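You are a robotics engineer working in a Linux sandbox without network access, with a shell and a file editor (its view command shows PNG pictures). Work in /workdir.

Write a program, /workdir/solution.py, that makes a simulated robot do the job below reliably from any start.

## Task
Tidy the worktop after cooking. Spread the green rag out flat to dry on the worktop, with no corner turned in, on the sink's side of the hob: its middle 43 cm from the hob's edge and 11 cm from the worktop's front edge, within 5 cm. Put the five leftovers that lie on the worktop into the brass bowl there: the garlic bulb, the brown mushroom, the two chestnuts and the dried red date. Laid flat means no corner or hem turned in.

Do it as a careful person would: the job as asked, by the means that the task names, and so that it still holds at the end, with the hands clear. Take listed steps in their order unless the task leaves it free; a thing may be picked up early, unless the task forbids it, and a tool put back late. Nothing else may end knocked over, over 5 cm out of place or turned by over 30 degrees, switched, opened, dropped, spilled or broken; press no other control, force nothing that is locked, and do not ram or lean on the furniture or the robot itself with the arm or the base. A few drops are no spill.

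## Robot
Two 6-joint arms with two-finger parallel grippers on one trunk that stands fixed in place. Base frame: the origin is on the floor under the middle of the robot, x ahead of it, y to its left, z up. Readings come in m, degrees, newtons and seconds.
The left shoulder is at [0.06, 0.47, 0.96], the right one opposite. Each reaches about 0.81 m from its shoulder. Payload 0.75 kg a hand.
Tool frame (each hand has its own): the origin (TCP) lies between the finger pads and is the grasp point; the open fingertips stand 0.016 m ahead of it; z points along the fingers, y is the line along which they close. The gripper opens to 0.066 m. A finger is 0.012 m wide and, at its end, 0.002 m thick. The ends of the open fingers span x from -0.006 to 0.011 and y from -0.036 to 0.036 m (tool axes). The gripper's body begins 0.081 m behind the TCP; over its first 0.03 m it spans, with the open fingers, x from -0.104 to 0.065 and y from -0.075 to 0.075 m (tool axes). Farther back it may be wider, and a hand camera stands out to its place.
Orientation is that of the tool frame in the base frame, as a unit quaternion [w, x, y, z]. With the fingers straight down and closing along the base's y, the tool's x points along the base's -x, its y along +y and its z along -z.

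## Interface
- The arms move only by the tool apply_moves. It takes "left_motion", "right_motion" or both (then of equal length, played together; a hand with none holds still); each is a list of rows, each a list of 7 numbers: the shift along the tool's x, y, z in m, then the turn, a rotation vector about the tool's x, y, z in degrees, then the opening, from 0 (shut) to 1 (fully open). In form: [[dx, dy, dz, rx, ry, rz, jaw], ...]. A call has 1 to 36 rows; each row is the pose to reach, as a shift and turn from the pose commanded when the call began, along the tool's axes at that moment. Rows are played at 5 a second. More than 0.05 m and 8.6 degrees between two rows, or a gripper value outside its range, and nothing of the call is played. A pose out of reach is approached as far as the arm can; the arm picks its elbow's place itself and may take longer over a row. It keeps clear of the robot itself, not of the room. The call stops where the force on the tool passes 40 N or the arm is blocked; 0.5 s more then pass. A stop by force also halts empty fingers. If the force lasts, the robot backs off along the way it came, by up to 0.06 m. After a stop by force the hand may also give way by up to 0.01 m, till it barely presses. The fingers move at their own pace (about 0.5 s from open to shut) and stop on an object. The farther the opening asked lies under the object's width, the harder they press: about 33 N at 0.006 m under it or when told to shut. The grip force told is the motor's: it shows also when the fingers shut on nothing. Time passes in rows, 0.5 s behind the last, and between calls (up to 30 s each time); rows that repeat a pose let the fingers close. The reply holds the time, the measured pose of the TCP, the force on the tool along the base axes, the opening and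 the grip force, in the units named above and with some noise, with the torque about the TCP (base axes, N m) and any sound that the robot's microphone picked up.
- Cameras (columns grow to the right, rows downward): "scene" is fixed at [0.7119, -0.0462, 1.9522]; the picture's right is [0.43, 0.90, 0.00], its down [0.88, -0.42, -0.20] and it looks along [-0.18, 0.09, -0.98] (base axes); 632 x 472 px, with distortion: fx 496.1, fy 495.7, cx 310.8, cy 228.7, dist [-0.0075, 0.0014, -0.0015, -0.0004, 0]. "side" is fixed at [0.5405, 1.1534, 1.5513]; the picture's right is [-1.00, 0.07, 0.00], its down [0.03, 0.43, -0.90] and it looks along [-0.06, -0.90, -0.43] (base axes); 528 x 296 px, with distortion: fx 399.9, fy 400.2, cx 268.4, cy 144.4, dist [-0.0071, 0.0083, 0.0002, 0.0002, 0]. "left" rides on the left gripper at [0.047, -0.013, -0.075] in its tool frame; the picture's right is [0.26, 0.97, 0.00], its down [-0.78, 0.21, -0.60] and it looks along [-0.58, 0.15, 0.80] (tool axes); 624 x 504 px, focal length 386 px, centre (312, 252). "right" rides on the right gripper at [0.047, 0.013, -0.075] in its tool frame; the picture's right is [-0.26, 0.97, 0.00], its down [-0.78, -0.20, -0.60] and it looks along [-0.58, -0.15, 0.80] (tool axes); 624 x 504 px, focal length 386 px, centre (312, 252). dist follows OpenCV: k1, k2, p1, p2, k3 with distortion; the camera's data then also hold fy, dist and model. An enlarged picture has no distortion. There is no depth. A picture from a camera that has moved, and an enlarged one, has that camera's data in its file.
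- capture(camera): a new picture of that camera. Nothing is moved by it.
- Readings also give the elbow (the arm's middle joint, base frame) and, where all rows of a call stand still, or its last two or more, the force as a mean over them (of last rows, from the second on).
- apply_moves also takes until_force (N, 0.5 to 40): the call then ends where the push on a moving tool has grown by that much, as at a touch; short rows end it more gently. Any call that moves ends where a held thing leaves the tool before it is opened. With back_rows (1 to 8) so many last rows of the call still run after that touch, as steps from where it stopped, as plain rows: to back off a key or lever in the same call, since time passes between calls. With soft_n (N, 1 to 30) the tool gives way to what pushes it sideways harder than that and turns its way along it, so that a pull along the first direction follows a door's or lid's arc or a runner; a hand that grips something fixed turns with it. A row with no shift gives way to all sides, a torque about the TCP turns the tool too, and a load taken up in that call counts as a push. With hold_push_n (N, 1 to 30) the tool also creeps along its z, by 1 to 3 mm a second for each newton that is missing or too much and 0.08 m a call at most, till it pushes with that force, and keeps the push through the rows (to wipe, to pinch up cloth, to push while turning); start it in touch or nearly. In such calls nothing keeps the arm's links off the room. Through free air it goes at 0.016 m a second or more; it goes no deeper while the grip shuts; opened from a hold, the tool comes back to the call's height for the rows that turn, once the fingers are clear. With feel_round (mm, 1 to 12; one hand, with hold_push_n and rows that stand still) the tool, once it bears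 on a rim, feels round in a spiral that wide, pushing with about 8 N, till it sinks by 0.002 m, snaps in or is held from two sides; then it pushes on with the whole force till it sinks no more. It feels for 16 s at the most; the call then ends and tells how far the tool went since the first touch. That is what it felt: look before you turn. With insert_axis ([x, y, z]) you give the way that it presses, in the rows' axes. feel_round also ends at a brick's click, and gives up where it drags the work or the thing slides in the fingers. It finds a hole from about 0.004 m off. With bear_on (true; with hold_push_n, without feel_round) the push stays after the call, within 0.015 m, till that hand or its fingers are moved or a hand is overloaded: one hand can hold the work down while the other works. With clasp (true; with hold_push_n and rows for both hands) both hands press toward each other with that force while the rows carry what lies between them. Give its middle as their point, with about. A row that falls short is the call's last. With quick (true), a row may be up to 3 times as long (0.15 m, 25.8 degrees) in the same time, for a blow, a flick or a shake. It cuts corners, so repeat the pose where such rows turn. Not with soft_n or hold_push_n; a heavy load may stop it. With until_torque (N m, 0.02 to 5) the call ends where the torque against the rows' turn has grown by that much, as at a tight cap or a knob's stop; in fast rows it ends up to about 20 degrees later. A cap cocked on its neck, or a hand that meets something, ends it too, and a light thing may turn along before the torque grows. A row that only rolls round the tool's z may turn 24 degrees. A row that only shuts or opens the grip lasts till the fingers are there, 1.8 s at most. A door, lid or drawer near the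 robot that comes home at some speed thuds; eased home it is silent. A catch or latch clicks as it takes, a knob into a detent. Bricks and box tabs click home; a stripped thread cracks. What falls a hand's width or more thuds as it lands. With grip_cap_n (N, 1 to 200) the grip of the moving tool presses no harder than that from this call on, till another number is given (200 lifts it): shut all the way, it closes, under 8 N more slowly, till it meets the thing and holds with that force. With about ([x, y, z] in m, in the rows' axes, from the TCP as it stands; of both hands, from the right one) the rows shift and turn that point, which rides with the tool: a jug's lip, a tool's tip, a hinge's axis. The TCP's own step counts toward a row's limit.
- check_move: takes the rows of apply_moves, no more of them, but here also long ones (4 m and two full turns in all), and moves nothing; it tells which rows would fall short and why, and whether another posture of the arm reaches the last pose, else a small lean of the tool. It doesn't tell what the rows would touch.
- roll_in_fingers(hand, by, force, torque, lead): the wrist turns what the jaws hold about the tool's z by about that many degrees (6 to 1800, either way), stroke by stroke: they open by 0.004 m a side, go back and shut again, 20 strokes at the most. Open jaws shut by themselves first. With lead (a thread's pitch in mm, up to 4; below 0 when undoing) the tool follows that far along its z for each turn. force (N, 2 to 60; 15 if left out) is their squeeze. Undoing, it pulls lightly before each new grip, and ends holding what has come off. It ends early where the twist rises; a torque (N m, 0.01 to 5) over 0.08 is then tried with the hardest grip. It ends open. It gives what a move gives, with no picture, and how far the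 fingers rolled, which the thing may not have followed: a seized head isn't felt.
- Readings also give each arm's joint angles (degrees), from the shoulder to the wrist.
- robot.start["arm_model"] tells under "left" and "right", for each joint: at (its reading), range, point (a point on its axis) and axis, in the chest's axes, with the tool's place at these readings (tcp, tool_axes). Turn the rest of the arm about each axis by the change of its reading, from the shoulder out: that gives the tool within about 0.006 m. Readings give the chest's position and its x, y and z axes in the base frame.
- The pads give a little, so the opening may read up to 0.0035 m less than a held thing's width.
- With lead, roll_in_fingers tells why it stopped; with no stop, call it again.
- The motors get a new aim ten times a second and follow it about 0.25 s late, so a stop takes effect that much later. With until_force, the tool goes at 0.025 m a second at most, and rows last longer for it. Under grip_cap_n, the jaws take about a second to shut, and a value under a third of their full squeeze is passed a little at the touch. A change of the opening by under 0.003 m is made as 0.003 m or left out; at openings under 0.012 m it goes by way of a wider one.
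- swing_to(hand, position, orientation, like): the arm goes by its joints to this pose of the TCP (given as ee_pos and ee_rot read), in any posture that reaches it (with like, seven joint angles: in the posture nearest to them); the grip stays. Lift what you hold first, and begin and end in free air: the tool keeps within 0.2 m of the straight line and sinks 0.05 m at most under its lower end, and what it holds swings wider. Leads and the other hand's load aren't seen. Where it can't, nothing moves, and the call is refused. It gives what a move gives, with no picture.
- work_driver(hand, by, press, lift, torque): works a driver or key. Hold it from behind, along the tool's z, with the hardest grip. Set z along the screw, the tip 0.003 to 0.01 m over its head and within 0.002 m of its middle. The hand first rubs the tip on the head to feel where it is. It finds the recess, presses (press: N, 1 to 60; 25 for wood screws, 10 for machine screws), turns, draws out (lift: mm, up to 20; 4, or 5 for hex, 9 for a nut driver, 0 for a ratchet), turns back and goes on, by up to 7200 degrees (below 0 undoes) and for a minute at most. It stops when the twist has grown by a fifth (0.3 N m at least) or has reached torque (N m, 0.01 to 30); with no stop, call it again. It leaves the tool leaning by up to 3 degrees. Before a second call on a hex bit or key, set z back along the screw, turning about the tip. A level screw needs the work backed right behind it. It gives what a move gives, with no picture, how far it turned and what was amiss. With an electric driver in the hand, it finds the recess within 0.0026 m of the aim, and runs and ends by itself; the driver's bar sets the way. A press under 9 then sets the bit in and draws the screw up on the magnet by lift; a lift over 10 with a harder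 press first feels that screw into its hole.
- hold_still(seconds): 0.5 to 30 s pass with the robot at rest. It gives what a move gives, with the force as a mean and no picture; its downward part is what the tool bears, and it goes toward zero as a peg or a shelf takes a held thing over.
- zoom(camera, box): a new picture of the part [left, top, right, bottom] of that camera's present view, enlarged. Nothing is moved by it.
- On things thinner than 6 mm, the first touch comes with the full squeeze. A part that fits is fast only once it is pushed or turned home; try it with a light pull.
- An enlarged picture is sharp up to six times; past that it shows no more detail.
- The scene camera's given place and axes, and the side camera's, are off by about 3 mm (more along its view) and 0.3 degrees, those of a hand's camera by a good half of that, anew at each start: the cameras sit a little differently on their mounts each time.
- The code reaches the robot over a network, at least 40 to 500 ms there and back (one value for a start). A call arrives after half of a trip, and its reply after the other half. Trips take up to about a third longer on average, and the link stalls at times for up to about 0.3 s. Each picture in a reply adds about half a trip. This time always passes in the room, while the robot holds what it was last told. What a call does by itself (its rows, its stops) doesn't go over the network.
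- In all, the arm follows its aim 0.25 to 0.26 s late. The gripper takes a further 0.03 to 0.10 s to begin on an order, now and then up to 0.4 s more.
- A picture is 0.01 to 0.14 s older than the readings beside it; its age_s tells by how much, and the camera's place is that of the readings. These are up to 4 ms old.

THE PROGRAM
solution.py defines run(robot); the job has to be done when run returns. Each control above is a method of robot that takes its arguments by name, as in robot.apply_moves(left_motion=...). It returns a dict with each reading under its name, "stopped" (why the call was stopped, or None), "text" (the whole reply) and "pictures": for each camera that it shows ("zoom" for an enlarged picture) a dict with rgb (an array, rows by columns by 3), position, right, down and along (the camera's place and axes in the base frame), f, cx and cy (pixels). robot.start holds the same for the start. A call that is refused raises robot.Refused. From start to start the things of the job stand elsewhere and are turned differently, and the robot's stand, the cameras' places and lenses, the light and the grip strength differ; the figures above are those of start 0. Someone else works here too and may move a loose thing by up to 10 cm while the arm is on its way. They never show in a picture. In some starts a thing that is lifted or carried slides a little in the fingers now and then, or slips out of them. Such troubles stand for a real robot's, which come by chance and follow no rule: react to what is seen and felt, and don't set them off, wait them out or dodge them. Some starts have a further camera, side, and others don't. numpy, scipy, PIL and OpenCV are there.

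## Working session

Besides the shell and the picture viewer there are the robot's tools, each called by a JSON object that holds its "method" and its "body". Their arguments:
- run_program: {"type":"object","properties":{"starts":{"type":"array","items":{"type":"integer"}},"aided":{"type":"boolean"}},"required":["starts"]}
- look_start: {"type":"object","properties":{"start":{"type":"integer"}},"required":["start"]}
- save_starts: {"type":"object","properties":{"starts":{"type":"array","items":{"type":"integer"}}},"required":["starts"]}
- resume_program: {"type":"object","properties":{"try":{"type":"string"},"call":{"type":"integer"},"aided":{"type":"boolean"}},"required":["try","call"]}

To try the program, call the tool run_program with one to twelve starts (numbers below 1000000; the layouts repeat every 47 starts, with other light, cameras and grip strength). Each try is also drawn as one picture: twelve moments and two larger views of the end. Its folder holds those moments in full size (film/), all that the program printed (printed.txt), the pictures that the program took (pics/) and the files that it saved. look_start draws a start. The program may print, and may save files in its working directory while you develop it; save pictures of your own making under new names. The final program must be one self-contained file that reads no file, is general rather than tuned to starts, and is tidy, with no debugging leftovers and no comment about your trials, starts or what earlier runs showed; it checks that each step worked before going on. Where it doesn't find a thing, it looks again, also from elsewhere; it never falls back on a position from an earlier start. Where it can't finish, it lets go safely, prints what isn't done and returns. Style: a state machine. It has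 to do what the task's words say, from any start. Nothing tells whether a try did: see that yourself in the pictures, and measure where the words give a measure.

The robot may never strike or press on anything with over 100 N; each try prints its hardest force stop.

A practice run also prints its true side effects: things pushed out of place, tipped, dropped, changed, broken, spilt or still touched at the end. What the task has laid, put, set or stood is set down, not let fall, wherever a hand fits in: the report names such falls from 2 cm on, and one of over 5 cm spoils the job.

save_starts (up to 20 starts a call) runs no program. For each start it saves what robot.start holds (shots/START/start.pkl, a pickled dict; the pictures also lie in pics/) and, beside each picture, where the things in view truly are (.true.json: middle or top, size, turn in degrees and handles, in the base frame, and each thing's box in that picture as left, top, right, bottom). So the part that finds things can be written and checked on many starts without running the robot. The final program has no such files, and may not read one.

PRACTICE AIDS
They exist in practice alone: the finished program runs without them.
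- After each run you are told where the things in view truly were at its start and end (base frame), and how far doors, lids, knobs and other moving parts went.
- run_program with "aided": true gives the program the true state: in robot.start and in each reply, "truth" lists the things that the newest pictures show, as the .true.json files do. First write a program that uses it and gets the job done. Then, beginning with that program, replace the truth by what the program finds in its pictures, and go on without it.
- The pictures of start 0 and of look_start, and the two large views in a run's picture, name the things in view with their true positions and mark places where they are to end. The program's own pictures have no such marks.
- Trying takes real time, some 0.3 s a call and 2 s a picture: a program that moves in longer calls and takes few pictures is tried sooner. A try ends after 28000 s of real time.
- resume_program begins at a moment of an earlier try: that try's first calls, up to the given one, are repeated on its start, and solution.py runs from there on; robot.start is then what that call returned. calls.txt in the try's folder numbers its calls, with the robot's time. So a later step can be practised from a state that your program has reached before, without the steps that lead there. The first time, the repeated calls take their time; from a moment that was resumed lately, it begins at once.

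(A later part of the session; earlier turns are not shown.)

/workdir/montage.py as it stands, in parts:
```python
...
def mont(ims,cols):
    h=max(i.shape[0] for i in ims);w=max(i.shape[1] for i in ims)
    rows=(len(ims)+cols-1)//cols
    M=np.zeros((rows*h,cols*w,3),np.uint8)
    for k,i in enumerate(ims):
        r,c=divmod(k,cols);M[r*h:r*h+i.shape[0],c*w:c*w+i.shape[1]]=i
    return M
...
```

View /workdir/v/m1.png

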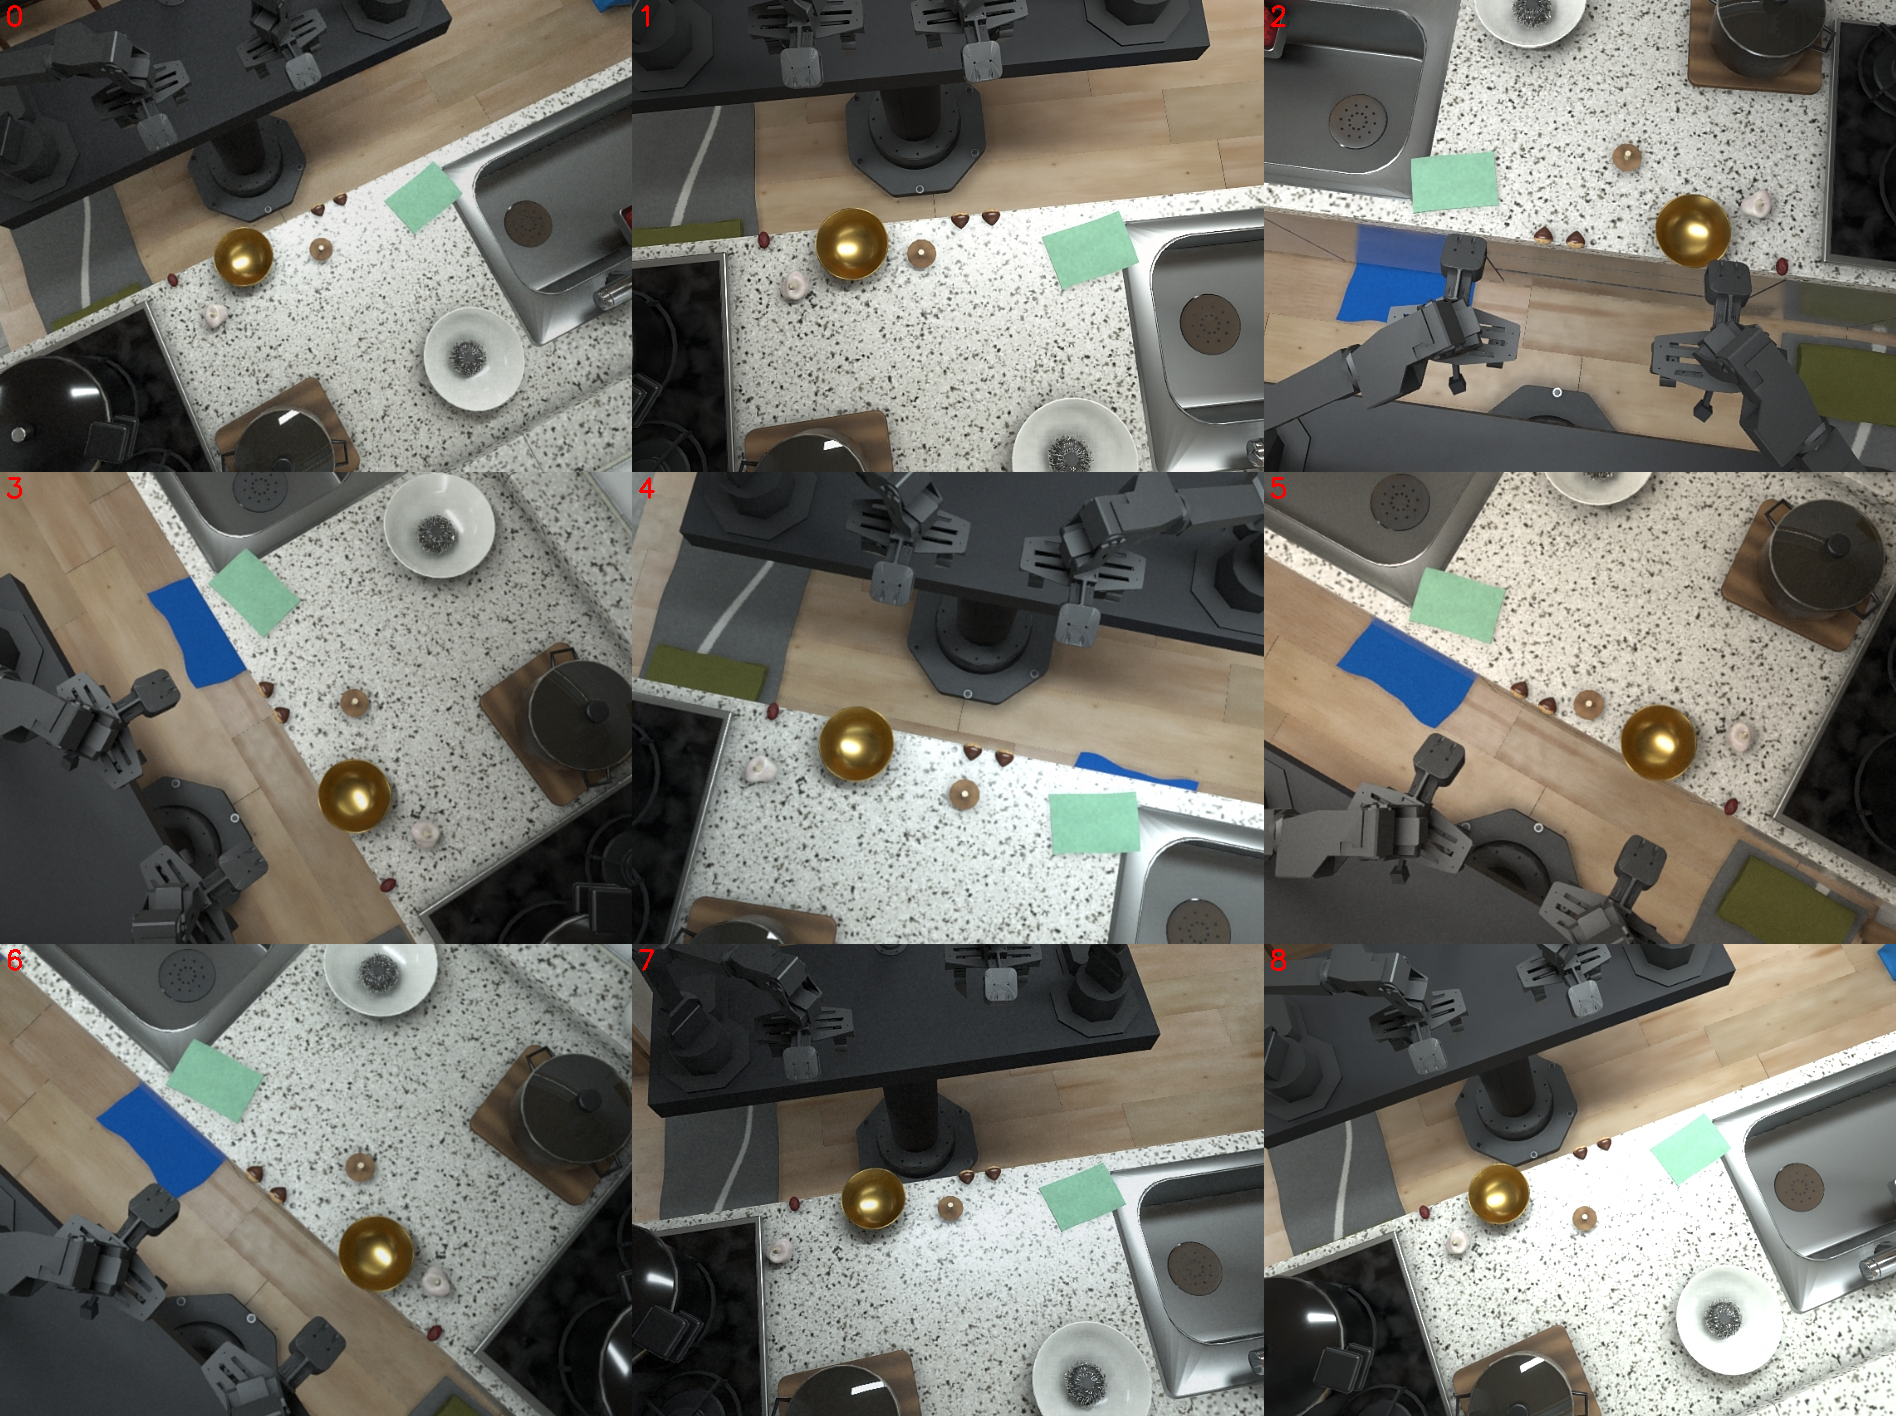

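```bash
cd /workdir; python3 -c "
import json,pickle,numpy as np
for s in range(20):
    t=json.load(open(f'shots/{s}/pics/000_scene.true.json'))
    d=pickle.load(open(f'shots/{s}/start.pkl','rb'))
    print(s,len(d['pictures']),' | '.join(x['name'][:5]+' '+str(x.get('centre',x.get('top')))[1:-1]+' '+str(x.get('yaw',x.get('lies_open'))) for x in t['things']))
"
cat > geo.py <<'E'
import numpy as np,cv2
def project(p,P):
    P=np.asarray(P,float); d=P-np.asarray(p['position'])
    x=d@np.asarray(p['right']);y=d@np.asarray(p['down']);z=d@np.asarray(p['along'])
    z=np.where(z<1e-3,1e-3,z)
    x=x/z;y=y/z
    if 'dist' in p and p['dist'] is not None:
        k1,k2,p1,p2,k3=p['dist'];r=x*x+y*y;g=1+k1*r+k2*r*r+k3*r**3
        x,y=x*g+2*p1*x*y+p2*(r+2*x*x),y*g+p1*(r+2*y*y)+2*p2*x*y
    return np.stack([p['cx']+p['f']*x,p['cy']+p.get('fy',p['f'])*y],-1)
def ortho(p,x0,x1,y0,y1,z,res=0.001):
    xs=np.arange(x1,x0,-res);ys=np.arange(y1,y0,-res)
    X,Y=np.meshgrid(xs,ys,indexing='ij')
    uv=project(p,np.stack([X,Y,np.full_like(X,z)],-1)).astype(np.float32)
    return cv2.remap(p['rgb'],uv[...,0],uv[...,1],cv2.INTER_CUBIC)
E
python3 -c "
import pickle,cv2,geo,montage
ims=[]
for s in [0,1,2,3,5,7]:
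    d=pickle.load(open(f'shots/{s}/start.pkl','rb'))
    o=geo.ortho(d['pictures']['scene'],0.4,0.9,-0.5,0.45,0.88)[:,:,::-1].copy()
    for x in (0.45,0.5,0.6,0.7,0.8): cv2.line(o,(0,int((0.9-x)*1000)),(20,int((0.9-x)*1000)),(0,0,255),1)
    for y in range(-5,5): cv2.line(o,(450-y*100,480),(450-y*100,500),(0,0,255),1); cv2.putText(o,str(y/10),(450-y*100,478),0,0.4,(0,0,255))
    ims.append(o)
cv2.imwrite('v/o.png',montage.mont(ims,2))
"
```

```text
0 4 green 0.56, 0.299, 0.881 1.0 | workt 0.64, -0.1, 0.88 -90.0 | dried 0.485, -0.275, 0.888 -90.0 | brass 0.515, -0.114, 0.908 -90.0 | garli 0.597, -0.22, 0.898 -6.0 | shiit 0.566, 0.041, 0.897 -33.0 | chest 0.485, 0.075, 0.89 -90.0 | chest 0.485, 0.13, 0.89 -90.0
1 4 green 0.56, 0.299, 0.881 1.0 | workt 0.64, -0.1, 0.88 -90.0 | dried 0.485, -0.275, 0.888 -90.0 | brass 0.515, -0.114, 0.908 -90.0 | garli 0.572, -0.224, 0.898 -169.0 | shiit 0.538, 0.001, 0.897 -56.0 | chest 0.485, 0.075, 0.89 -90.0 | chest 0.485, 0.13, 0.89 -90.0
2 4 green 0.56, 0.199, 0.881 1.0 | workt 0.64, -0.2, 0.88 -90.0 | dried 0.485, -0.375, 0.888 -90.0 | brass 0.515, -0.214, 0.908 -90.0 | garli 0.585, -0.322, 0.898 3.0 | shiit 0.641, -0.094, 0.897 -73.0 | chest 0.485, -0.025, 0.89 -90.0 | chest 0.485, 0.03, 0.89 -90.0
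3 4 green 0.56, 0.299, 0.881 1.0 | workt 0.64, -0.1, 0.88 -90.0 | dried 0.485, -0.275, 0.888 -90.0 | brass 0.515, -0.114, 0.908 -90.0 | garli 0.583, -0.234, 0.898 153.0 | shiit 0.605, 0.024, 0.897 68.0 | chest 0.485, 0.075, 0.89 -90.0 | chest 0.485, 0.13, 0.89 -90.0
4 4 green 0.56, 0.249, 0.881 1.0 | workt 0.64, -0.15, 0.88 -90.0 | dried 0.485, -0.325, 0.888 -90.0 | brass 0.515, -0.164, 0.908 -90.0 | garli 0.589, -0.318, 0.898 -10.0 | shiit 0.558, 0.026, 0.897 -84.0 | chest 0.485, 0.025, 0.89 -90.0 | chest 0.485, 0.08, 0.89 -90.0
5 4 green 0.56, 0.299, 0.881 1.0 | workt 0.64, -0.1, 0.88 -90.0 | dried 0.485, -0.275, 0.888 -90.0 | brass 0.515, -0.114, 0.908 -90.0 | garli 0.594, -0.235, 0.898 -138.0 | shiit 0.518, 0.016, 0.897 -2.0 | chest 0.485, 0.075, 0.89 -90.0 | chest 0.485, 0.13, 0.89 -90.0
6 4 green 0.56, 0.299, 0.881 1.0 | workt 0.64, -0.1, 0.88 -90.0 | dried 0.485, -0.275, 0.888 -90.0 | brass 0.515, -0.114, 0.908 -90.0 | garli 0.551, -0.222, 0.898 -65.0 | shiit 0.612, 0.002, 0.897 52.0 | chest 0.485, 0.075, 0.89 -90.0 | chest 0.485, 0.13, 0.89 -90.0
7 4 green 0.56, 0.299, 0.881 1.0 | workt 0.64, -0.1, 0.88 -90.0 | dried 0.485, -0.275, 0.888 -90.0 | brass 0.515, -0.114, 0.908 -90.0 | garli 0.578, -0.307, 0.898 159.0 | shiit 0.545, 0.031, 0.897 -88.0 | chest 0.485, 0.075, 0.89 -90.0 | chest 0.485, 0.13, 0.89 -90.0
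8 4 green 0.56, 0.299, 0.881 1.0 | workt 0.64, -0.1, 0.88 -90.0 | dried 0.485, -0.275, 0.888 -90.0 | brass 0.515, -0.114, 0.908 -90.0 | garli 0.57, -0.231, 0.898 -177.0 | shiit 0.618, 0.031, 0.897 33.0 | chest 0.485, 0.075, 0.89 -90.0 | chest 0.485, 0.13, 0.89 -90.0
9 4 green 0.56, 0.249, 0.881 1.0 | workt 0.64, -0.15, 0.88 -90.0 | dried 0.485, -0.325, 0.888 -90.0 | brass 0.515, -0.164, 0.908 -90.0 | garli 0.625, -0.182, 0.898 -168.0 | shiit 0.62, -0.011, 0.897 27.0 | chest 0.485, 0.025, 0.89 -90.0 | chest 0.485, 0.08, 0.89 -90.0
10 4 green 0.56, 0.249, 0.881 1.0 | workt 0.64, -0.15, 0.88 -90.0 | dried 0.485, -0.325, 0.888 -90.0 | brass 0.515, -0.164, 0.908 -90.0 | garli 0.58, -0.299, 0.898 156.0 | shiit 0.521, -0.058, 0.897 -80.0 | chest 0.485, 0.025, 0.89 -90.0 | chest 0.485, 0.08, 0.89 -90.0
11 4 green 0.56, 0.299, 0.881 1.0 | workt 0.64, -0.1, 0.88 -90.0 | dried 0.485, -0.275, 0.888 -90.0 | brass 0.515, -0.114, 0.908 -90.0 | garli 0.587, -0.296, 0.898 123.0 | shiit 0.585, 0.08, 0.897 -160.0 | chest 0.485, 0.075, 0.89 -90.0 | chest 0.485, 0.13, 0.89 -90.0
12 4 green 0.56, 0.199, 0.881 1.0 | workt 0.64, -0.2, 0.88 -90.0 | dried 0.485, -0.375, 0.888 -90.0 | brass 0.515, -0.214, 0.908 -90.0 | garli 0.548, -0.341, 0.898 174.0 | shiit 0.603, -0.038, 0.897 -95.0 | chest 0.485, -0.025, 0.89 -90.0 | chest 0.485, 0.03, 0.89 -90.0
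13 4 green 0.61, 0.249, 0.881 1.0 | workt 0.69, -0.15, 0.88 -90.0 | dried 0.535, -0.325, 0.888 -90.0 | brass 0.565, -0.164, 0.908 -90.0 | garli 0.593, -0.28, 0.898 96.0 | shiit 0.609, 0.029, 0.897 -45.0 | chest 0.535, 0.025, 0.89 -90.0 | chest 0.535, 0.08, 0.89 -90.0
14 4 green 0.61, 0.249, 0.881 1.0 | workt 0.69, -0.15, 0.88 -90.0 | dried 0.535, -0.325, 0.888 -90.0 | brass 0.565, -0.164, 0.908 -90.0 | garli 0.659, -0.333, 0.898 17.0 | shiit 0.626, 0.003, 0.897 136.0 | chest 0.535, 0.025, 0.89 -90.0 | chest 0.535, 0.08, 0.89 -90.0
15 4 green 0.56, 0.249, 0.881 1.0 | workt 0.64, -0.15, 0.88 -90.0 | dried 0.485, -0.325, 0.888 -90.0 | brass 0.515, -0.164, 0.908 -90.0 | garli 0.615, -0.289, 0.898 93.0 | shiit 0.577, -0.026, 0.897 171.0 | chest 0.485, 0.025, 0.89 -90.0 | chest 0.485, 0.08, 0.89 -90.0
16 4 green 0.56, 0.349, 0.881 1.0 | workt 0.64, -0.05, 0.88 -90.0 | dried 0.485, -0.225, 0.888 -90.0 | brass 0.515, -0.064, 0.908 -90.0 | garli 0.638, -0.162, 0.898 126.0 | shiit 0.564, 0.122, 0.897 0.0 | chest 0.485, 0.125, 0.89 -90.0 | chest 0.485, 0.18, 0.89 -90.0
17 4 green 0.56, 0.349, 0.881 1.0 | workt 0.64, -0.05, 0.88 -90.0 | dried 0.485, -0.225, 0.888 -90.0 | brass 0.515, -0.064, 0.908 -90.0 | garli 0.564, -0.233, 0.898 -87.0 | shiit 0.559, 0.049, 0.897 -51.0 | chest 0.485, 0.125, 0.89 -90.0 | chest 0.485, 0.18, 0.89 -90.0
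18 4 green 0.56, 0.349, 0.881 1.0 | workt 0.64, -0.05, 0.88 -90.0 | dried 0.485, -0.225, 0.888 -90.0 | brass 0.515, -0.064, 0.908 -90.0 | garli 0.552, -0.174, 0.898 69.0 | shiit 0.614, 0.125, 0.897 -141.0 | chest 0.485, 0.125, 0.89 -90.0 | chest 0.485, 0.18, 0.89 -90.0
19 4 green 0.56, 0.299, 0.881 1.0 | workt 0.64, -0.1, 0.88 -90.0 | dried 0.485, -0.275, 0.888 -90.0 | brass 0.515, -0.114, 0.908 -90.0 | garli 0.592, -0.256, 0.898 -142.0 | shiit 0.58, 0.059, 0.897 140.0 | chest 0.485, 0.075, 0.89 -90.0 | chest 0.485, 0.13, 0.89 -90.0
```

View /workdir/v/o.png

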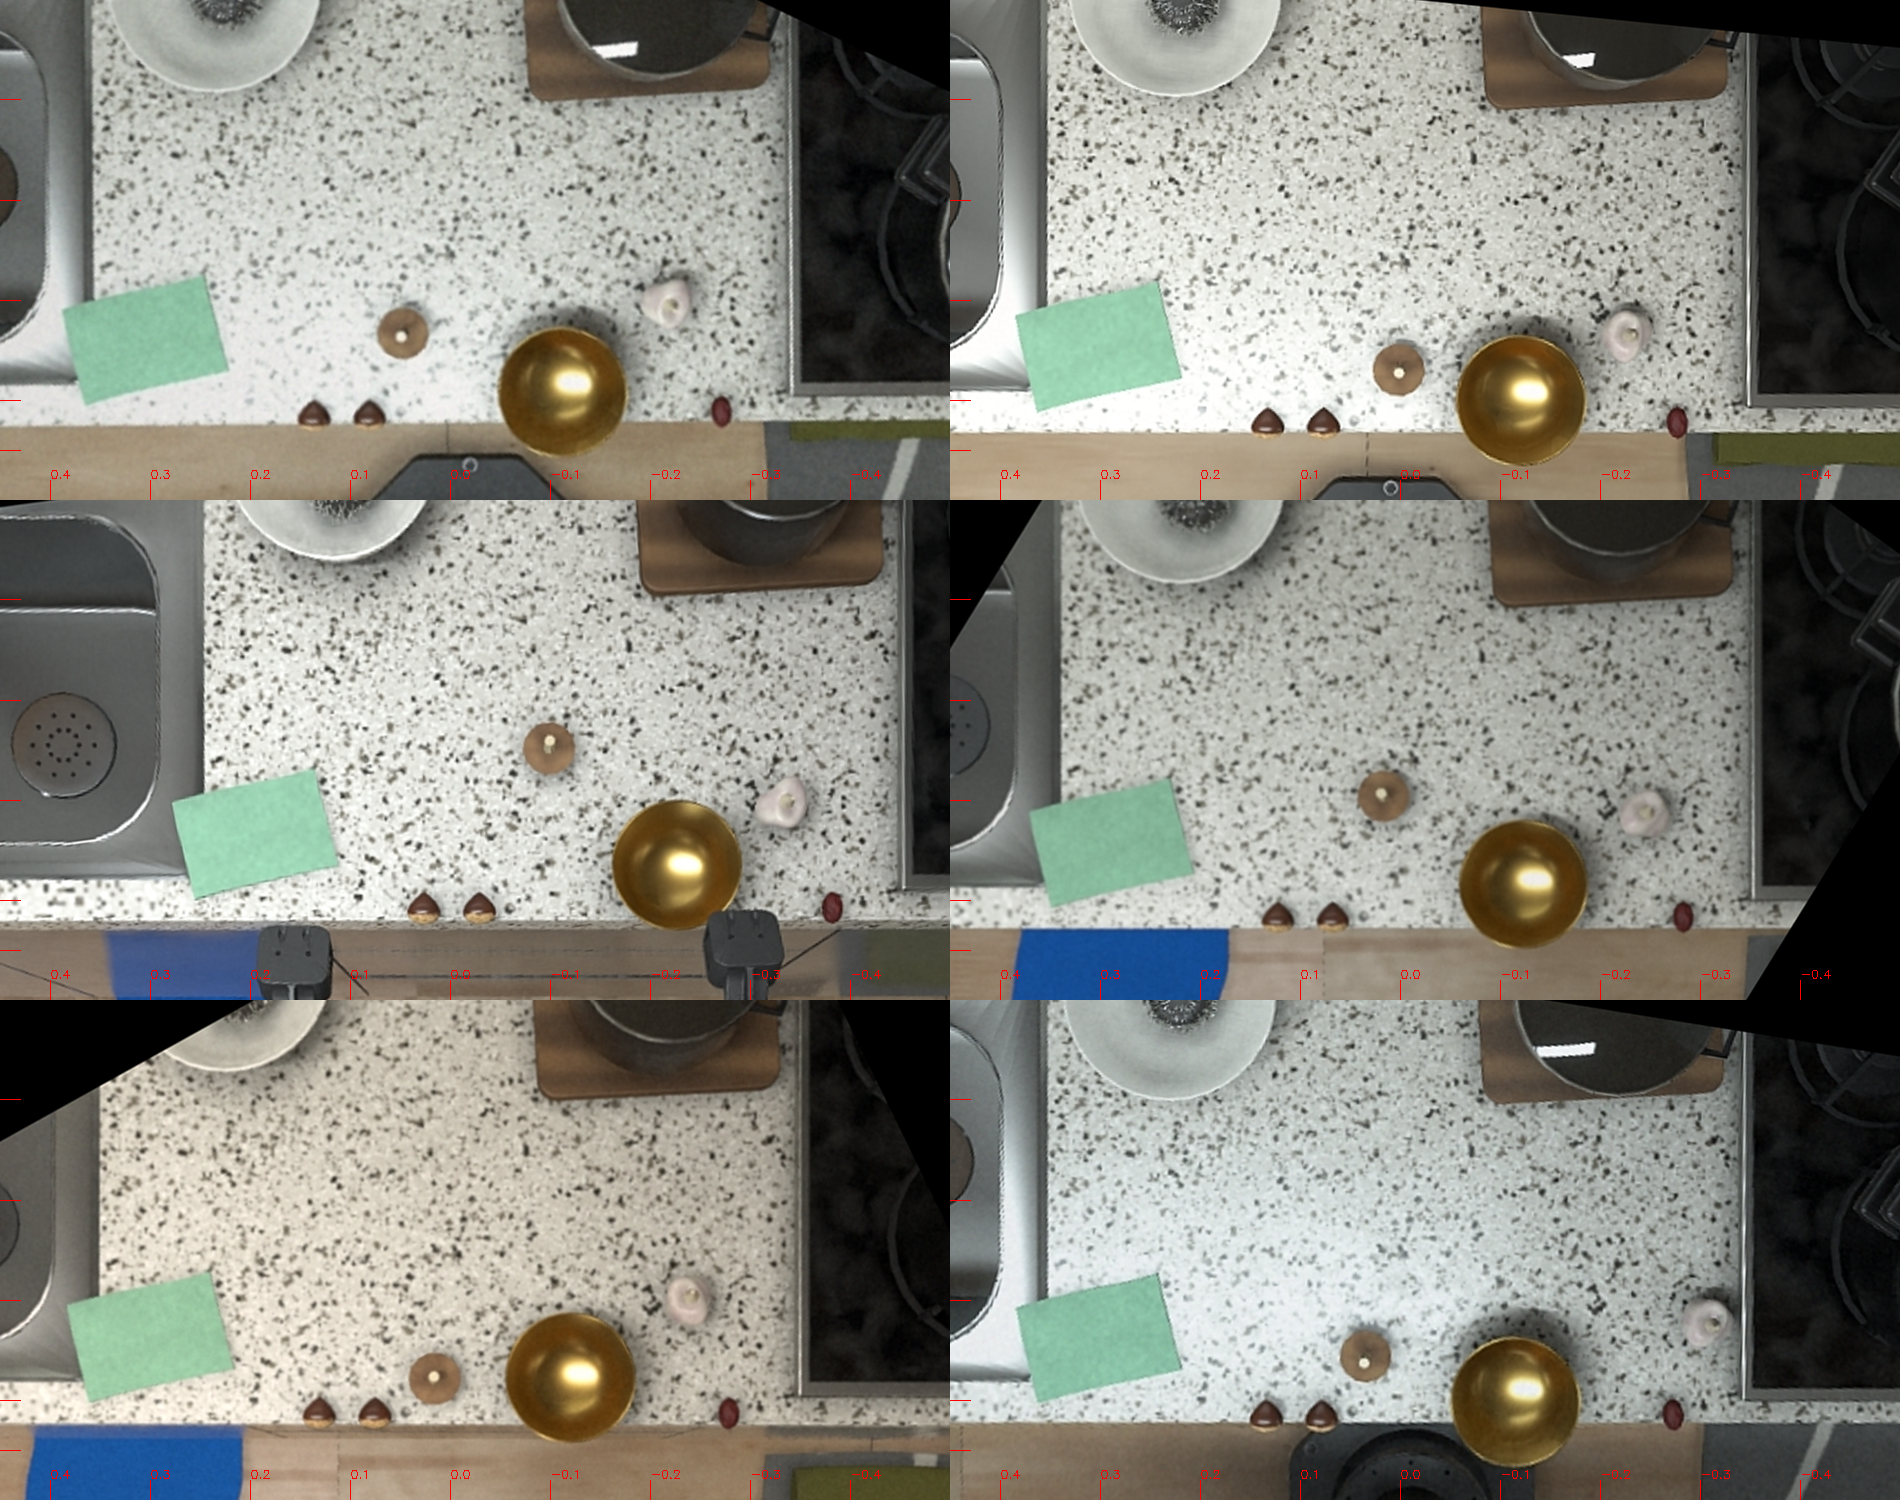

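{"method": "save_starts", "body": {"starts": [20,21,22,23,24,25,26,27,28,29,30,31,32,33,34,35,36,37,38,39]}}

```text
shots/20: start.pkl, pics/000_scene.true.json, pics/000_right.true.json, pics/000_left.true.json, pics/000_side.true.json
shots/21: start.pkl, pics/000_scene.true.json, pics/000_right.true.json, pics/000_left.true.json, pics/000_side.true.json
shots/22: start.pkl, pics/000_scene.true.json, pics/000_right.true.json, pics/000_left.true.json, pics/000_side.true.json
shots/23: start.pkl, pics/000_scene.true.json, pics/000_right.true.json, pics/000_left.true.json, pics/000_side.true.json
shots/24: start.pkl, pics/000_scene.true.json, pics/000_right.true.json, pics/000_left.true.json, pics/000_side.true.json
shots/25: start.pkl, pics/000_scene.true.json, pics/000_right.true.json, pics/000_left.true.json, pics/000_side.true.json
shots/26: start.pkl, pics/000_scene.true.json, pics/000_right.true.json, pics/000_left.true.json, pics/000_side.true.json
shots/27: start.pkl, pics/000_scene.true.json, pics/000_right.true.json, pics/000_left.true.json, pics/000_side.true.json
shots/28: start.pkl, pics/000_scene.true.json, pics/000_right.true.json, pics/000_left.true.json, pics/000_side.true.json
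shots/29: start.pkl, pics/000_scene.true.json, pics/000_right.true.json, pics/000_left.true.json, pics/000_side.true.json
shots/30: start.pkl, pics/000_scene.true.json, pics/000_right.true.json, pics/000_left.true.json, pics/000_side.true.json
shots/31: start.pkl, pics/000_scene.true.json, pics/000_right.true.json, pics/000_left.true.json, pics/000_side.true.json
shots/32: start.pkl, pics/000_scene.true.json, pics/000_right.true.json, pics/000_left.true.json, pics/000_side.true.json
shots/33: start.pkl, pics/000_scene.true.json, pics/000_right.true.json, pics/000_left.true.json, pics/000_side.true.json
shots/34: start.pkl, pics/000_scene.true.json, pics/000_right.true.json, pics/000_left.true.json, pics/000_side.true.json
shots/35: start.pkl, pics/000_scene.true.json, pics/000_right.true.json, pics/000_left.true.json, pics/000_side.true.json
shots/36: start.pkl, pics/000_scene.true.json, pics/000_right.true.json, pics/000_left.true.json, pics/000_side.true.json
shots/37: start.pkl, pics/000_scene.true.json, pics/000_right.true.json, pics/000_left.true.json, pics/000_side.true.json
shots/38: start.pkl, pics/000_scene.true.json, pics/000_right.true.json, pics/000_left.true.json, pics/000_side.true.json
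shots/39: start.pkl, pics/000_scene.true.json, pics/000_right.true.json, pics/000_left.true.json, pics/000_side.true.json
```

{"method": "save_starts", "body": {"starts": [40,41,42,43,44,45,46,47,48,49,50,51,60,61,1000,2001,30002,400003,777777,999999]}}

```text
shots/40: start.pkl, pics/000_scene.true.json, pics/000_right.true.json, pics/000_left.true.json, pics/000_side.true.json
shots/41: start.pkl, pics/000_scene.true.json, pics/000_right.true.json, pics/000_left.true.json, pics/000_side.true.json
shots/42: start.pkl, pics/000_scene.true.json, pics/000_right.true.json, pics/000_left.true.json, pics/000_side.true.json
shots/43: start.pkl, pics/000_scene.true.json, pics/000_right.true.json, pics/000_left.true.json, pics/000_side.true.json
shots/44: start.pkl, pics/000_scene.true.json, pics/000_right.true.json, pics/000_left.true.json, pics/000_side.true.json
shots/45: start.pkl, pics/000_scene.true.json, pics/000_right.true.json, pics/000_left.true.json, pics/000_side.true.json
shots/46: start.pkl, pics/000_scene.true.json, pics/000_right.true.json, pics/000_left.true.json, pics/000_side.true.json
shots/47: start.pkl, pics/000_scene.true.json, pics/000_right.true.json, pics/000_left.true.json, pics/000_side.true.json
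shots/48: start.pkl, pics/000_scene.true.json, pics/000_right.true.json, pics/000_left.true.json, pics/000_side.true.json
shots/49: start.pkl, pics/000_scene.true.json, pics/000_right.true.json, pics/000_left.true.json, pics/000_side.true.json
shots/50: start.pkl, pics/000_scene.true.json, pics/000_right.true.json, pics/000_left.true.json, pics/000_side.true.json
shots/51: start.pkl, pics/000_scene.true.json, pics/000_right.true.json, pics/000_left.true.json, pics/000_side.true.json
shots/60: start.pkl, pics/000_scene.true.json, pics/000_right.true.json, pics/000_left.true.json, pics/000_side.true.json
shots/61: start.pkl, pics/000_scene.true.json, pics/000_right.true.json, pics/000_left.true.json, pics/000_side.true.json
shots/1000: start.pkl, pics/000_scene.true.json, pics/000_right.true.json, pics/000_left.true.json, pics/000_side.true.json
shots/2001: start.pkl, pics/000_scene.true.json, pics/000_right.true.json, pics/000_left.true.json, pics/000_side.true.json
shots/30002: start.pkl, pics/000_scene.true.json, pics/000_right.true.json, pics/000_left.true.json, pics/000_side.true.json
shots/400003: start.pkl, pics/000_scene.true.json, pics/000_right.true.json, pics/000_left.true.json, pics/000_side.true.json
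shots/777777: start.pkl, pics/000_scene.true.json, pics/000_right.true.json, pics/000_left.true.json, pics/000_side.true.json
shots/999999: start.pkl, pics/000_scene.true.json, pics/000_right.true.json, pics/000_left.true.json, pics/000_side.true.json
```

```bash
cd /workdir; python3 -c "
import json,pickle,numpy as np,os
for s in sorted(map(int,os.listdir('shots'))):
    t=json.load(open(f'shots/{s}/pics/000_scene.true.json'))
    d=pickle.load(open(f'shots/{s}/start.pkl','rb'))
    T={}
    for x in t['things']: T.setdefault(x['name'][:5],[]).append(np.array(x.get('centre',x.get('top'))))
    w=T['workt'][0]; off=w-[0.64,-0.1,0.88]
    R=lambda p:(int(100*np.hypot(p[0]-.06,p[1]-.47)),int(100*np.hypot(p[0]-.06,p[1]+.47)))
    f=lambda k:str(((T[k][0]-off)[:2]*1000).round().astype(int).tolist())+str(R(T[k][0])) if k in T else 'NONE'
    print(s,len(d['pictures']),off.round(2).tolist()[:2],'b',R(T['brass'][0]),'g',f('garli'),'m',f('shiit'),'c',[R(c) for c in T['chest']], '' if np.allclose(T['brass'][0]-off,[.515,-.114,.908],atol=.002) and np.allclose(T['green'][0]-off,[.56,.299,.881],atol=.002) else 'DIFF')
"
```

```text
0 4 [0.0, 0.0] b (74, 57) g [597, -220](87, 59) m [566, 41](66, 71) c [(58, 69), (54, 73)] 
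1 4 [0.0, 0.0] b (74, 57) g [572, -224](86, 56) m [538, 1](66, 67) c [(58, 69), (54, 73)] 
2 4 [0.0, -0.1] b (82, 52) g [585, -222](95, 54) m [641, 6](80, 69) c [(65, 61), (61, 65)] 
3 4 [0.0, 0.0] b (74, 57) g [583, -234](87, 57) m [605, 24](70, 73) c [(58, 69), (54, 73)] 
4 4 [0.0, -0.05] b (78, 54) g [589, -268](94, 55) m [558, 76](66, 70) c [(61, 65), (57, 69)] 
5 4 [0.0, 0.0] b (74, 57) g [594, -235](88, 58) m [518, 16](64, 66) c [(58, 69), (54, 73)] 
6 4 [0.0, 0.0] b (74, 57) g [551, -222](84, 55) m [612, 2](72, 72) c [(58, 69), (54, 73)] 
7 4 [0.0, 0.0] b (74, 57) g [578, -307](93, 54) m [545, 31](65, 69) c [(58, 69), (54, 73)] 
8 4 [0.0, 0.0] b (74, 57) g [570, -231](86, 56) m [618, 31](70, 74) c [(58, 69), (54, 73)] 
9 4 [0.0, -0.05] b (78, 54) g [625, -132](86, 63) m [620, 39](73, 72) c [(61, 65), (57, 69)] 
10 4 [0.0, -0.05] b (78, 54) g [580, -249](92, 54) m [521, -8](70, 61) c [(61, 65), (57, 69)] 
11 4 [0.0, 0.0] b (74, 57) g [587, -296](92, 55) m [585, 80](65, 76) c [(58, 69), (54, 73)] 
12 4 [0.0, -0.1] b (82, 52) g [548, -241](94, 50) m [603, 62](74, 69) c [(65, 61), (61, 65)] 
13 4 [0.05, -0.05] b (81, 59) g [543, -230](92, 56) m [559, 79](70, 74) c [(65, 68), (61, 72)] 
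14 4 [0.05, -0.05] b (81, 59) g [609, -283](100, 61) m [576, 53](73, 73) c [(65, 68), (61, 72)] 
15 4 [0.0, -0.05] b (78, 54) g [615, -239](94, 58) m [577, 24](71, 68) c [(61, 65), (57, 69)] 
16 4 [0.0, 0.05] b (70, 60) g [638, -212](85, 65) m [564, 72](61, 77) c [(54, 73), (51, 77)] 
17 4 [0.0, 0.05] b (70, 60) g [564, -283](86, 55) m [559, -1](65, 71) c [(54, 73), (51, 77)] 
18 4 [0.0, 0.05] b (70, 60) g [552, -224](81, 57) m [614, 75](65, 81) c [(54, 73), (51, 77)] 
19 4 [0.0, 0.0] b (74, 57) g [592, -256](90, 57) m [580, 59](66, 74) c [(58, 69), (54, 73)] 
20 4 [0.0, 0.0] b (74, 57) g [550, -277](89, 52) m [605, 76](67, 77) c [(58, 69), (54, 73)] 
21 4 [0.0, 0.05] b (70, 60) g [571, -255](84, 57) m [551, 67](60, 76) c [(54, 73), (51, 77)] 
22 4 [0.0, -0.05] b (78, 54) g [563, -269](93, 52) m [601, 39](72, 70) c [(61, 65), (57, 69)] 
23 4 [0.0, 0.0] b (74, 57) g [637, -165](85, 65) m [561, 21](67, 70) c [(58, 69), (54, 73)] 
24 4 [0.0, -0.05] b (78, 54) g [596, -231](92, 56) m [555, 16](70, 65) c [(61, 65), (57, 69)] 
25 4 [0.05, 0.0] b (77, 61) g [627, -192](90, 67) m [561, 52](69, 75) c [(61, 72), (58, 76)] 
26 4 [0.05, 0.0] b (77, 61) g [566, -273](92, 58) m [562, 77](67, 77) c [(61, 72), (58, 76)] 
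27 4 [0.0, -0.05] b (78, 54) g [629, -221](93, 60) m [565, 25](70, 67) c [(61, 65), (57, 69)] 
28 4 [0.0, 0.0] b (74, 57) g [576, -257](89, 55) m [523, 11](65, 66) c [(58, 69), (54, 73)] 
29 4 [0.05, -0.05] b (81, 59) g [563, -217](92, 58) m [552, 23](73, 70) c [(65, 68), (61, 72)] 
30 4 [0.05, 0.0] b (77, 61) g [628, -262](95, 65) m [508, 13](67, 69) c [(61, 72), (58, 76)] 
31 4 [0.0, 0.0] b (74, 57) g [573, -227](86, 56) m [598, 3](71, 71) c [(58, 69), (54, 73)] 
32 4 [0.0, -0.1] b (82, 52) g [629, -175](93, 60) m [584, 59](73, 67) c [(65, 61), (61, 65)] 
33 4 [0.0, -0.1] b (82, 52) g [532, -223](92, 49) m [598, 29](76, 66) c [(65, 61), (61, 65)] 
34 4 [0.05, -0.05] b (81, 59) g [494, -207](87, 52) m [583, 43](74, 73) c [(65, 68), (61, 72)] 
35 4 [0.0, 0.0] b (74, 57) g [525, -219](83, 52) m [553, 96](61, 75) c [(58, 69), (54, 73)] 
36 4 [0.05, 0.0] b (77, 61) g [566, -277](93, 58) m [524, 2](69, 69) c [(61, 72), (58, 76)] 
37 4 [0.0, 0.0] b (74, 57) g [565, -287](90, 53) m [552, 31](65, 70) c [(58, 69), (54, 73)] 
38 4 [0.0, -0.05] b (78, 54) g [593, -228](91, 56) m [566, 37](69, 68) c [(61, 65), (57, 69)] 
39 4 [0.0, 0.0] b (74, 57) g [617, -215](88, 61) m [578, 91](64, 76) c [(58, 69), (54, 73)] 
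40 4 [0.0, 0.05] b (70, 60) g [575, -266](85, 57) m [597, 79](63, 80) c [(54, 73), (51, 77)] 
41 4 [0.0, -0.05] b (78, 54) g [571, -272](94, 53) m [556, 23](70, 66) c [(61, 65), (57, 69)] 
42 4 [0.05, 0.0] b (77, 61) g [556, -301](94, 57) m [574, -9](73, 72) c [(61, 72), (58, 76)] 
43 4 [0.0, 0.0] b (74, 57) g [556, -227](85, 55) m [626, -48](76, 70) c [(58, 69), (54, 73)] 
44 4 [0.0, 0.0] b (74, 57) g [562, -280](90, 53) m [562, 88](63, 75) c [(58, 69), (54, 73)] 
45 4 [0.0, 0.0] b (74, 57) g [608, -298](94, 57) m [566, 89](63, 75) c [(58, 69), (54, 73)] 
46 4 [0.0, 0.0] b (74, 57) g [590, -222](87, 58) m [546, 42](64, 70) c [(58, 69), (54, 73)] 
47 4 [0.0, 0.0] b (74, 57) g [597, -220](87, 59) m [566, 41](66, 71) c [(58, 69), (54, 73)] 
48 4 [0.0, 0.0] b (74, 57) g [572, -224](86, 56) m [538, 1](66, 67) c [(58, 69), (54, 73)] 
49 4 [0.0, -0.1] b (82, 52) g [585, -222](95, 54) m [641, 6](80, 69) c [(65, 61), (61, 65)] 
50 4 [0.0, 0.0] b (74, 57) g [583, -234](87, 57) m [605, 24](70, 73) c [(58, 69), (54, 73)] 
51 4 [0.0, -0.05] b (78, 54) g [589, -268](94, 55) m [558, 76](66, 70) c [(61, 65), (57, 69)] 
60 4 [0.05, -0.05] b (81, 59) g [543, -230](92, 56) m [559, 79](70, 74) c [(65, 68), (61, 72)] 
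61 4 [0.05, -0.05] b (81, 59) g [608, -283](100, 61) m [576, 53](73, 73) c [(65, 68), (61, 72)] 
1000 4 [0.05, -0.05] b (81, 59) g [543, -230](92, 56) m [559, 79](70, 74) c [(65, 68), (61, 72)] 
2001 4 [0.0, -0.05] b (78, 54) g [629, -221](93, 60) m [565, 25](70, 67) c [(61, 65), (57, 69)] 
30002 4 [0.0, 0.05] b (70, 60) g [638, -212](85, 65) m [564, 72](61, 77) c [(54, 73), (51, 77)] 
400003 4 [0.0, -0.1] b (82, 52) g [532, -223](92, 49) m [598, 29](76, 66) c [(65, 61), (61, 65)] 
777777 4 [0.0, 0.05] b (70, 60) g [571, -255](84, 57) m [551, 67](60, 76) c [(54, 73), (51, 77)] 
999999 4 [0.0, -0.05] b (78, 54) g [629, -221](93, 60) m [565, 25](70, 67) c [(61, 65), (57, 69)] 
```

```bash
cd /workdir; mkdir -p exp; cat > exp/e1.py <<'E'
import numpy as np, pickle, time, os
from scipy.spatial.transform import Rotation as Rot
def qR(q): return Rot.from_quat([q[1],q[2],q[3],q[0]]).as_matrix()
def toolR(yaw,tilt):
    a,t=np.radians([yaw,tilt]); z=np.array([np.sin(t)*np.cos(a),np.sin(t)*np.sin(a),-np.cos(t)]); y=np.array([-np.sin(a),np.cos(a),0])
    return np.stack([np.cross(y,z),y,z],1)
LOG=[]
def run(robot):
    S={'r':robot.start}
    print(os.getcwd())
    def log(tag,r):
        LOG.append((tag,r))
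        if 'left_ee_pos' in r: S['r']=r
        return r
    def move(h,p,R,jaw=1.0,step=0.03,**kw):
        r=S['r'];p0=np.array(r[h+'_ee_pos']);R0=qR(r[h+'_ee_rot'])
        d=R0.T@(np.array(p)-p0);w=np.degrees(Rot.from_matrix(R0.T@R).as_rotvec())
        n=int(max(1,np.ceil(np.linalg.norm(d)/step),np.ceil(np.linalg.norm(w)/7)))
        rows=[[*map(float,d*k/n),*map(float,w*k/n),jaw] for k in range(1,n+1)]
        t=time.time()
        r=log('move',robot.apply_moves(**{h+'_motion':rows},**kw))
        p1=np.array(r[h+'_ee_pos']);R1=qR(r[h+'_ee_rot'])
        print(h,n,'t',r['t'],'err mm',((p1-p)*1000).round(1),'deg',np.degrees(Rot.from_matrix(R1@R.T).as_rotvec()).round(1),'F',r[h+'_wrist_force'],r['stopped'],list(r.get('pictures',{})),round(time.time()-t,1))
        return r
    def cap(c):
        t=time.time(); r=log('cap',robot.capture(camera=c)); print('cap',list(r),round(time.time()-t,1)); return r
    import geo
    sc=robot.start['pictures']['scene']
    log('start',robot.start)
    for (x,y) in [(0.56,0.24),(0.56,0.0),(0.56,-0.22)]:
        u,v=geo.project(sc,[x,y,0.88]); t=time.time()
        r=log('zoom',robot.zoom(camera='scene',box=[int(u-90),int(v-90),int(u+90),int(v+90)]))
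        print(r['text'],{k:(v if k!='rgb' else v.shape) for k,v in r['pictures']['zoom'].items()},time.time()-t)
    first=True
    for h,p,yaw,tilt in [('left',[0.50,0.2,1.02],-30,0),('left',[0.55,0.28,0.98],-20,0),('left',[0.485,0.13,0.97],-38,10),('left',[0.485,0.13,0.93],-38,10),('left',[0.485,0.13,0.97],0,0),
                         ('left',[0.56,0.04,0.98],-40,30),('left',[0.56,0.04,0.95],-40,30),('left',[0.60,0.0,0.97],-40,45),('left',[0.5,0.2,1.02],-30,10),('left',[0.3,0.3,1.1],-30,0),
                         ('right',[0.5,-0.25,1.02],25,0),('right',[0.485,-0.275,0.94],0,0),('right',[0.59,-0.22,0.97],25,15),('right',[0.515,-0.114,0.99],38,15)]:
        R=toolR(yaw,tilt)
        r=move(h,p,R)
        if first: print(r['text']); print(r.keys()); first=False
        move(h,p,R);move(h,p,R)
        cap(h)
    cap('scene')
    pickle.dump(LOG,open('log.pkl','wb'))
E
cp exp/e1.py solution.py; python3 - <<'E'
s=open('/workdir/solution.py').read()
s=s.replace("    import geo\n","    import sys; sys.path.insert(0,'/workdir'); import geo\n")
open('/workdir/solution.py','w').write(s)
E
```

```text
(no output)
```

{"method": "run_program", "body": {"starts": [0], "aided": true}}

```text
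start 0: the program ran to its end; ended at 62 s after 60 calls; force stops 0; side effects: none; picture: runs/004_start0/film.png
truly, at the start (base frame, m): green rag middle [0.56, 0.299, 0.881], its own corners [[0.495, 0.359, 0.881], [0.528, 0.216, 0.881], [0.625, 0.239, 0.881], [0.591, 0.381, 0.881]], 100% lying open; worktop top [0.64, -0.1, 0.88], turned -90.0 degrees; dried jujube middle [0.485, -0.275, 0.888], turned -90.0 degrees; brass bowl middle [0.515, -0.114, 0.908], turned -90.0 degrees; garlic bulb middle [0.597, -0.22, 0.898], turned -6.0 degrees; shiitake mushroom middle [0.566, 0.041, 0.897], turned -33.0 degrees; chestnut middle [0.485, 0.075, 0.89], turned -90.0 degrees; chestnut middle [0.485, 0.13, 0.89], turned -90.0 degrees
truly, at the end (base frame, m): green rag middle [0.56, 0.299, 0.881], its own corners [[0.495, 0.359, 0.881], [0.528, 0.216, 0.881], [0.625, 0.239, 0.881], [0.591, 0.381, 0.881]], 100% lying open; worktop top [0.64, -0.1, 0.88], turned -90.0 degrees; dried jujube middle [0.485, -0.275, 0.888], turned -90.0 degrees; brass bowl middle [0.515, -0.114, 0.908], turned -90.0 degrees; garlic bulb middle [0.597, -0.22, 0.898], turned -6.0 degrees; shiitake mushroom middle [0.566, 0.041, 0.897], turned -33.0 degrees; chestnut middle [0.485, 0.075, 0.89], turned -90.0 degrees; chestnut middle [0.485, 0.13, 0.89], turned -90.0 degrees; top kitchen drawer middle [0.679, -0.026, 0.655], slid to 0.0 (shut 0.0, open 0.4); black soup pot lid middle [0.9, -0.2, 1.014], turned -90.0 degrees; black soup pot middle [0.9, -0.2, 0.941], turned -110.0 degrees; wooden pot board middle [0.9, -0.2, 0.887], turned -87.0 degrees; pressure cooker middle [0.655, -0.535, 1.0], turned -125.0 degrees
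truly, parts that move: tap lever turns from 0 (shut) to 55 (open) degrees: 0 at the start, 0 to 0 on the way, 0 at the end; top kitchen drawer slides from 0 (shut) to 400 (open) mm: 0 at the start, 0 to 0 on the way, 0 at the end
  0.3 -0. ] F [2.4, -1.6, -6.2] None [] 0.5
cap ['stopped', 'text', 'taken', 'truth', 'pictures'] 0.9
left 3 t 32.0 err mm [-2.4  1.2 32.2] deg [-1.5 -1.6 -0. ] F [-21.2, 18.9, -3.6] None [] 0.9
left 2 t 33.1 err mm [ 1.  -2.2  3.1] deg [-0.6 -0.4 -0.1] F [-9.8, 8.0, 0.4] None [] 0.6
left 1 t 34.1 err mm [ 1.4 -1.1  2.1] deg [-0.2 -0.4  0. ] F [-5.6, 2.9, 2.8] None [] 0.5
cap ['stopped', 'text', 'taken', 'truth', 'pictures'] 0.7
left 8 t 36.9 err mm [  2.7  -3.  -19. ] deg [0.7 1.1 0. ] F [18.9, -12.2, 2.6] None [] 1.2
left 1 t 37.9 err mm [-2.6  2.9 -4.2] deg [0.6 1.1 0. ] F [1.4, -1.3, -7.4] None [] 0.9
left 1 t 38.9 err mm [-0.8  2.   0.1] deg [0.1 0.2 0.1] F [2.8, -0.9, -5.2] None [] 0.6
cap ['stopped', 'text', 'taken', 'truth', 'pictures'] 0.6
left 8 t 41.6 err mm [ 0.6 -1.7  6. ] deg [-1.  -2.1 -0. ] F [10.4, -6.3, 5.5] None [] 1.2
left 1 t 42.6 err mm [-3.8  1.2  4.9] deg [-0.7 -0.7 -0. ] F [3.3, -1.5, 2.9] None [] 0.5
left 1 t 43.6 err mm [-1.7  2.5  1.4] deg [-0.1 -0.1 -0. ] F [-5.5, 1.7, -1.4] None [] 0.8
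cap ['stopped', 'text', 'taken', 'truth', 'pictures'] 0.6
right 10 t 46.7 err mm [-4.2 -0.1  2.2] deg [ 0.5  0.6 -0.3] F [-19.7, -9.4, -7.1] None [] 1.3
right 1 t 47.6 err mm [ 0.6  0.  -0.4] deg [ 0.1 -0.1  0.1] F [-20.4, -10.1, -7.1] None [] 0.5
right 1 t 48.6 err mm [ 1.1  0.1 -0.5] deg [ 0.  -0.2  0.1] F [-12.5, -6.4, -3.4] None [] 0.7
cap ['stopped', 'text', 'taken', 'truth', 'pictures'] 0.7
right 4 t 50.6 err mm [  2.3   1.6 -13.1] deg [-0.8  1.5  0.6] F [20.2, 9.5, 0.6] None [] 1.0
right 1 t 51.5 err mm [ 0.7  0.3 -0.4] deg [-0.1 -0.2 -0.1] F [19.7, 9.0, 0.3] None [] 0.6
right 1 t 52.5 err mm [-0.4 -0.1 -0.2] deg [ 0.2 -0.1 -0.2] F [14.1, 7.9, -1.1] None [] 0.5
cap ['stopped', 'text', 'taken', 'truth', 'pictures'] 0.8
right 5 t 54.7 err mm [-3.2 -3.8 14.7] deg [ 0.4 -0.9 -0.3] F [-24.2, -11.1, -7.3] None [] 1.2
right 1 t 55.7 err mm [ 1.7 -1.   0.2] deg [ 0.1 -0.2 -0.1] F [-25.0, -11.3, -7.5] None [] 0.5
right 1 t 56.7 err mm [ 1.5  0.3 -0.3] deg [ 0.1 -0.2  0.2] F [7.3, 3.2, 6.0] None [] 0.6
cap ['stopped', 'text', 'taken', 'truth', 'pictures'] 0.8
right 5 t 58.9 err mm [ -0.1   0.2 -24.2] deg [-1.8  1.9 -0.1] F [-1.5, -1.7, -8.7] None [] 0.9
right 1 t 59.9 err mm [-0.2  0.5  2.5] deg [-0.2 -0.3 -0.1] F [11.9, 8.0, -0.6] None [] 1.0
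right 1 t 60.8 err mm [-1.1  1.6  3.3] deg [ 0.2 -0.3  0.3] F [13.1, 12.3, 2.6] None [] 0.5
cap ['stopped', 'text', 'taken', 'truth', 'pictures'] 0.7
cap ['stopped', 'text', 'taken', 'truth', 'pictures'] 0.9
```

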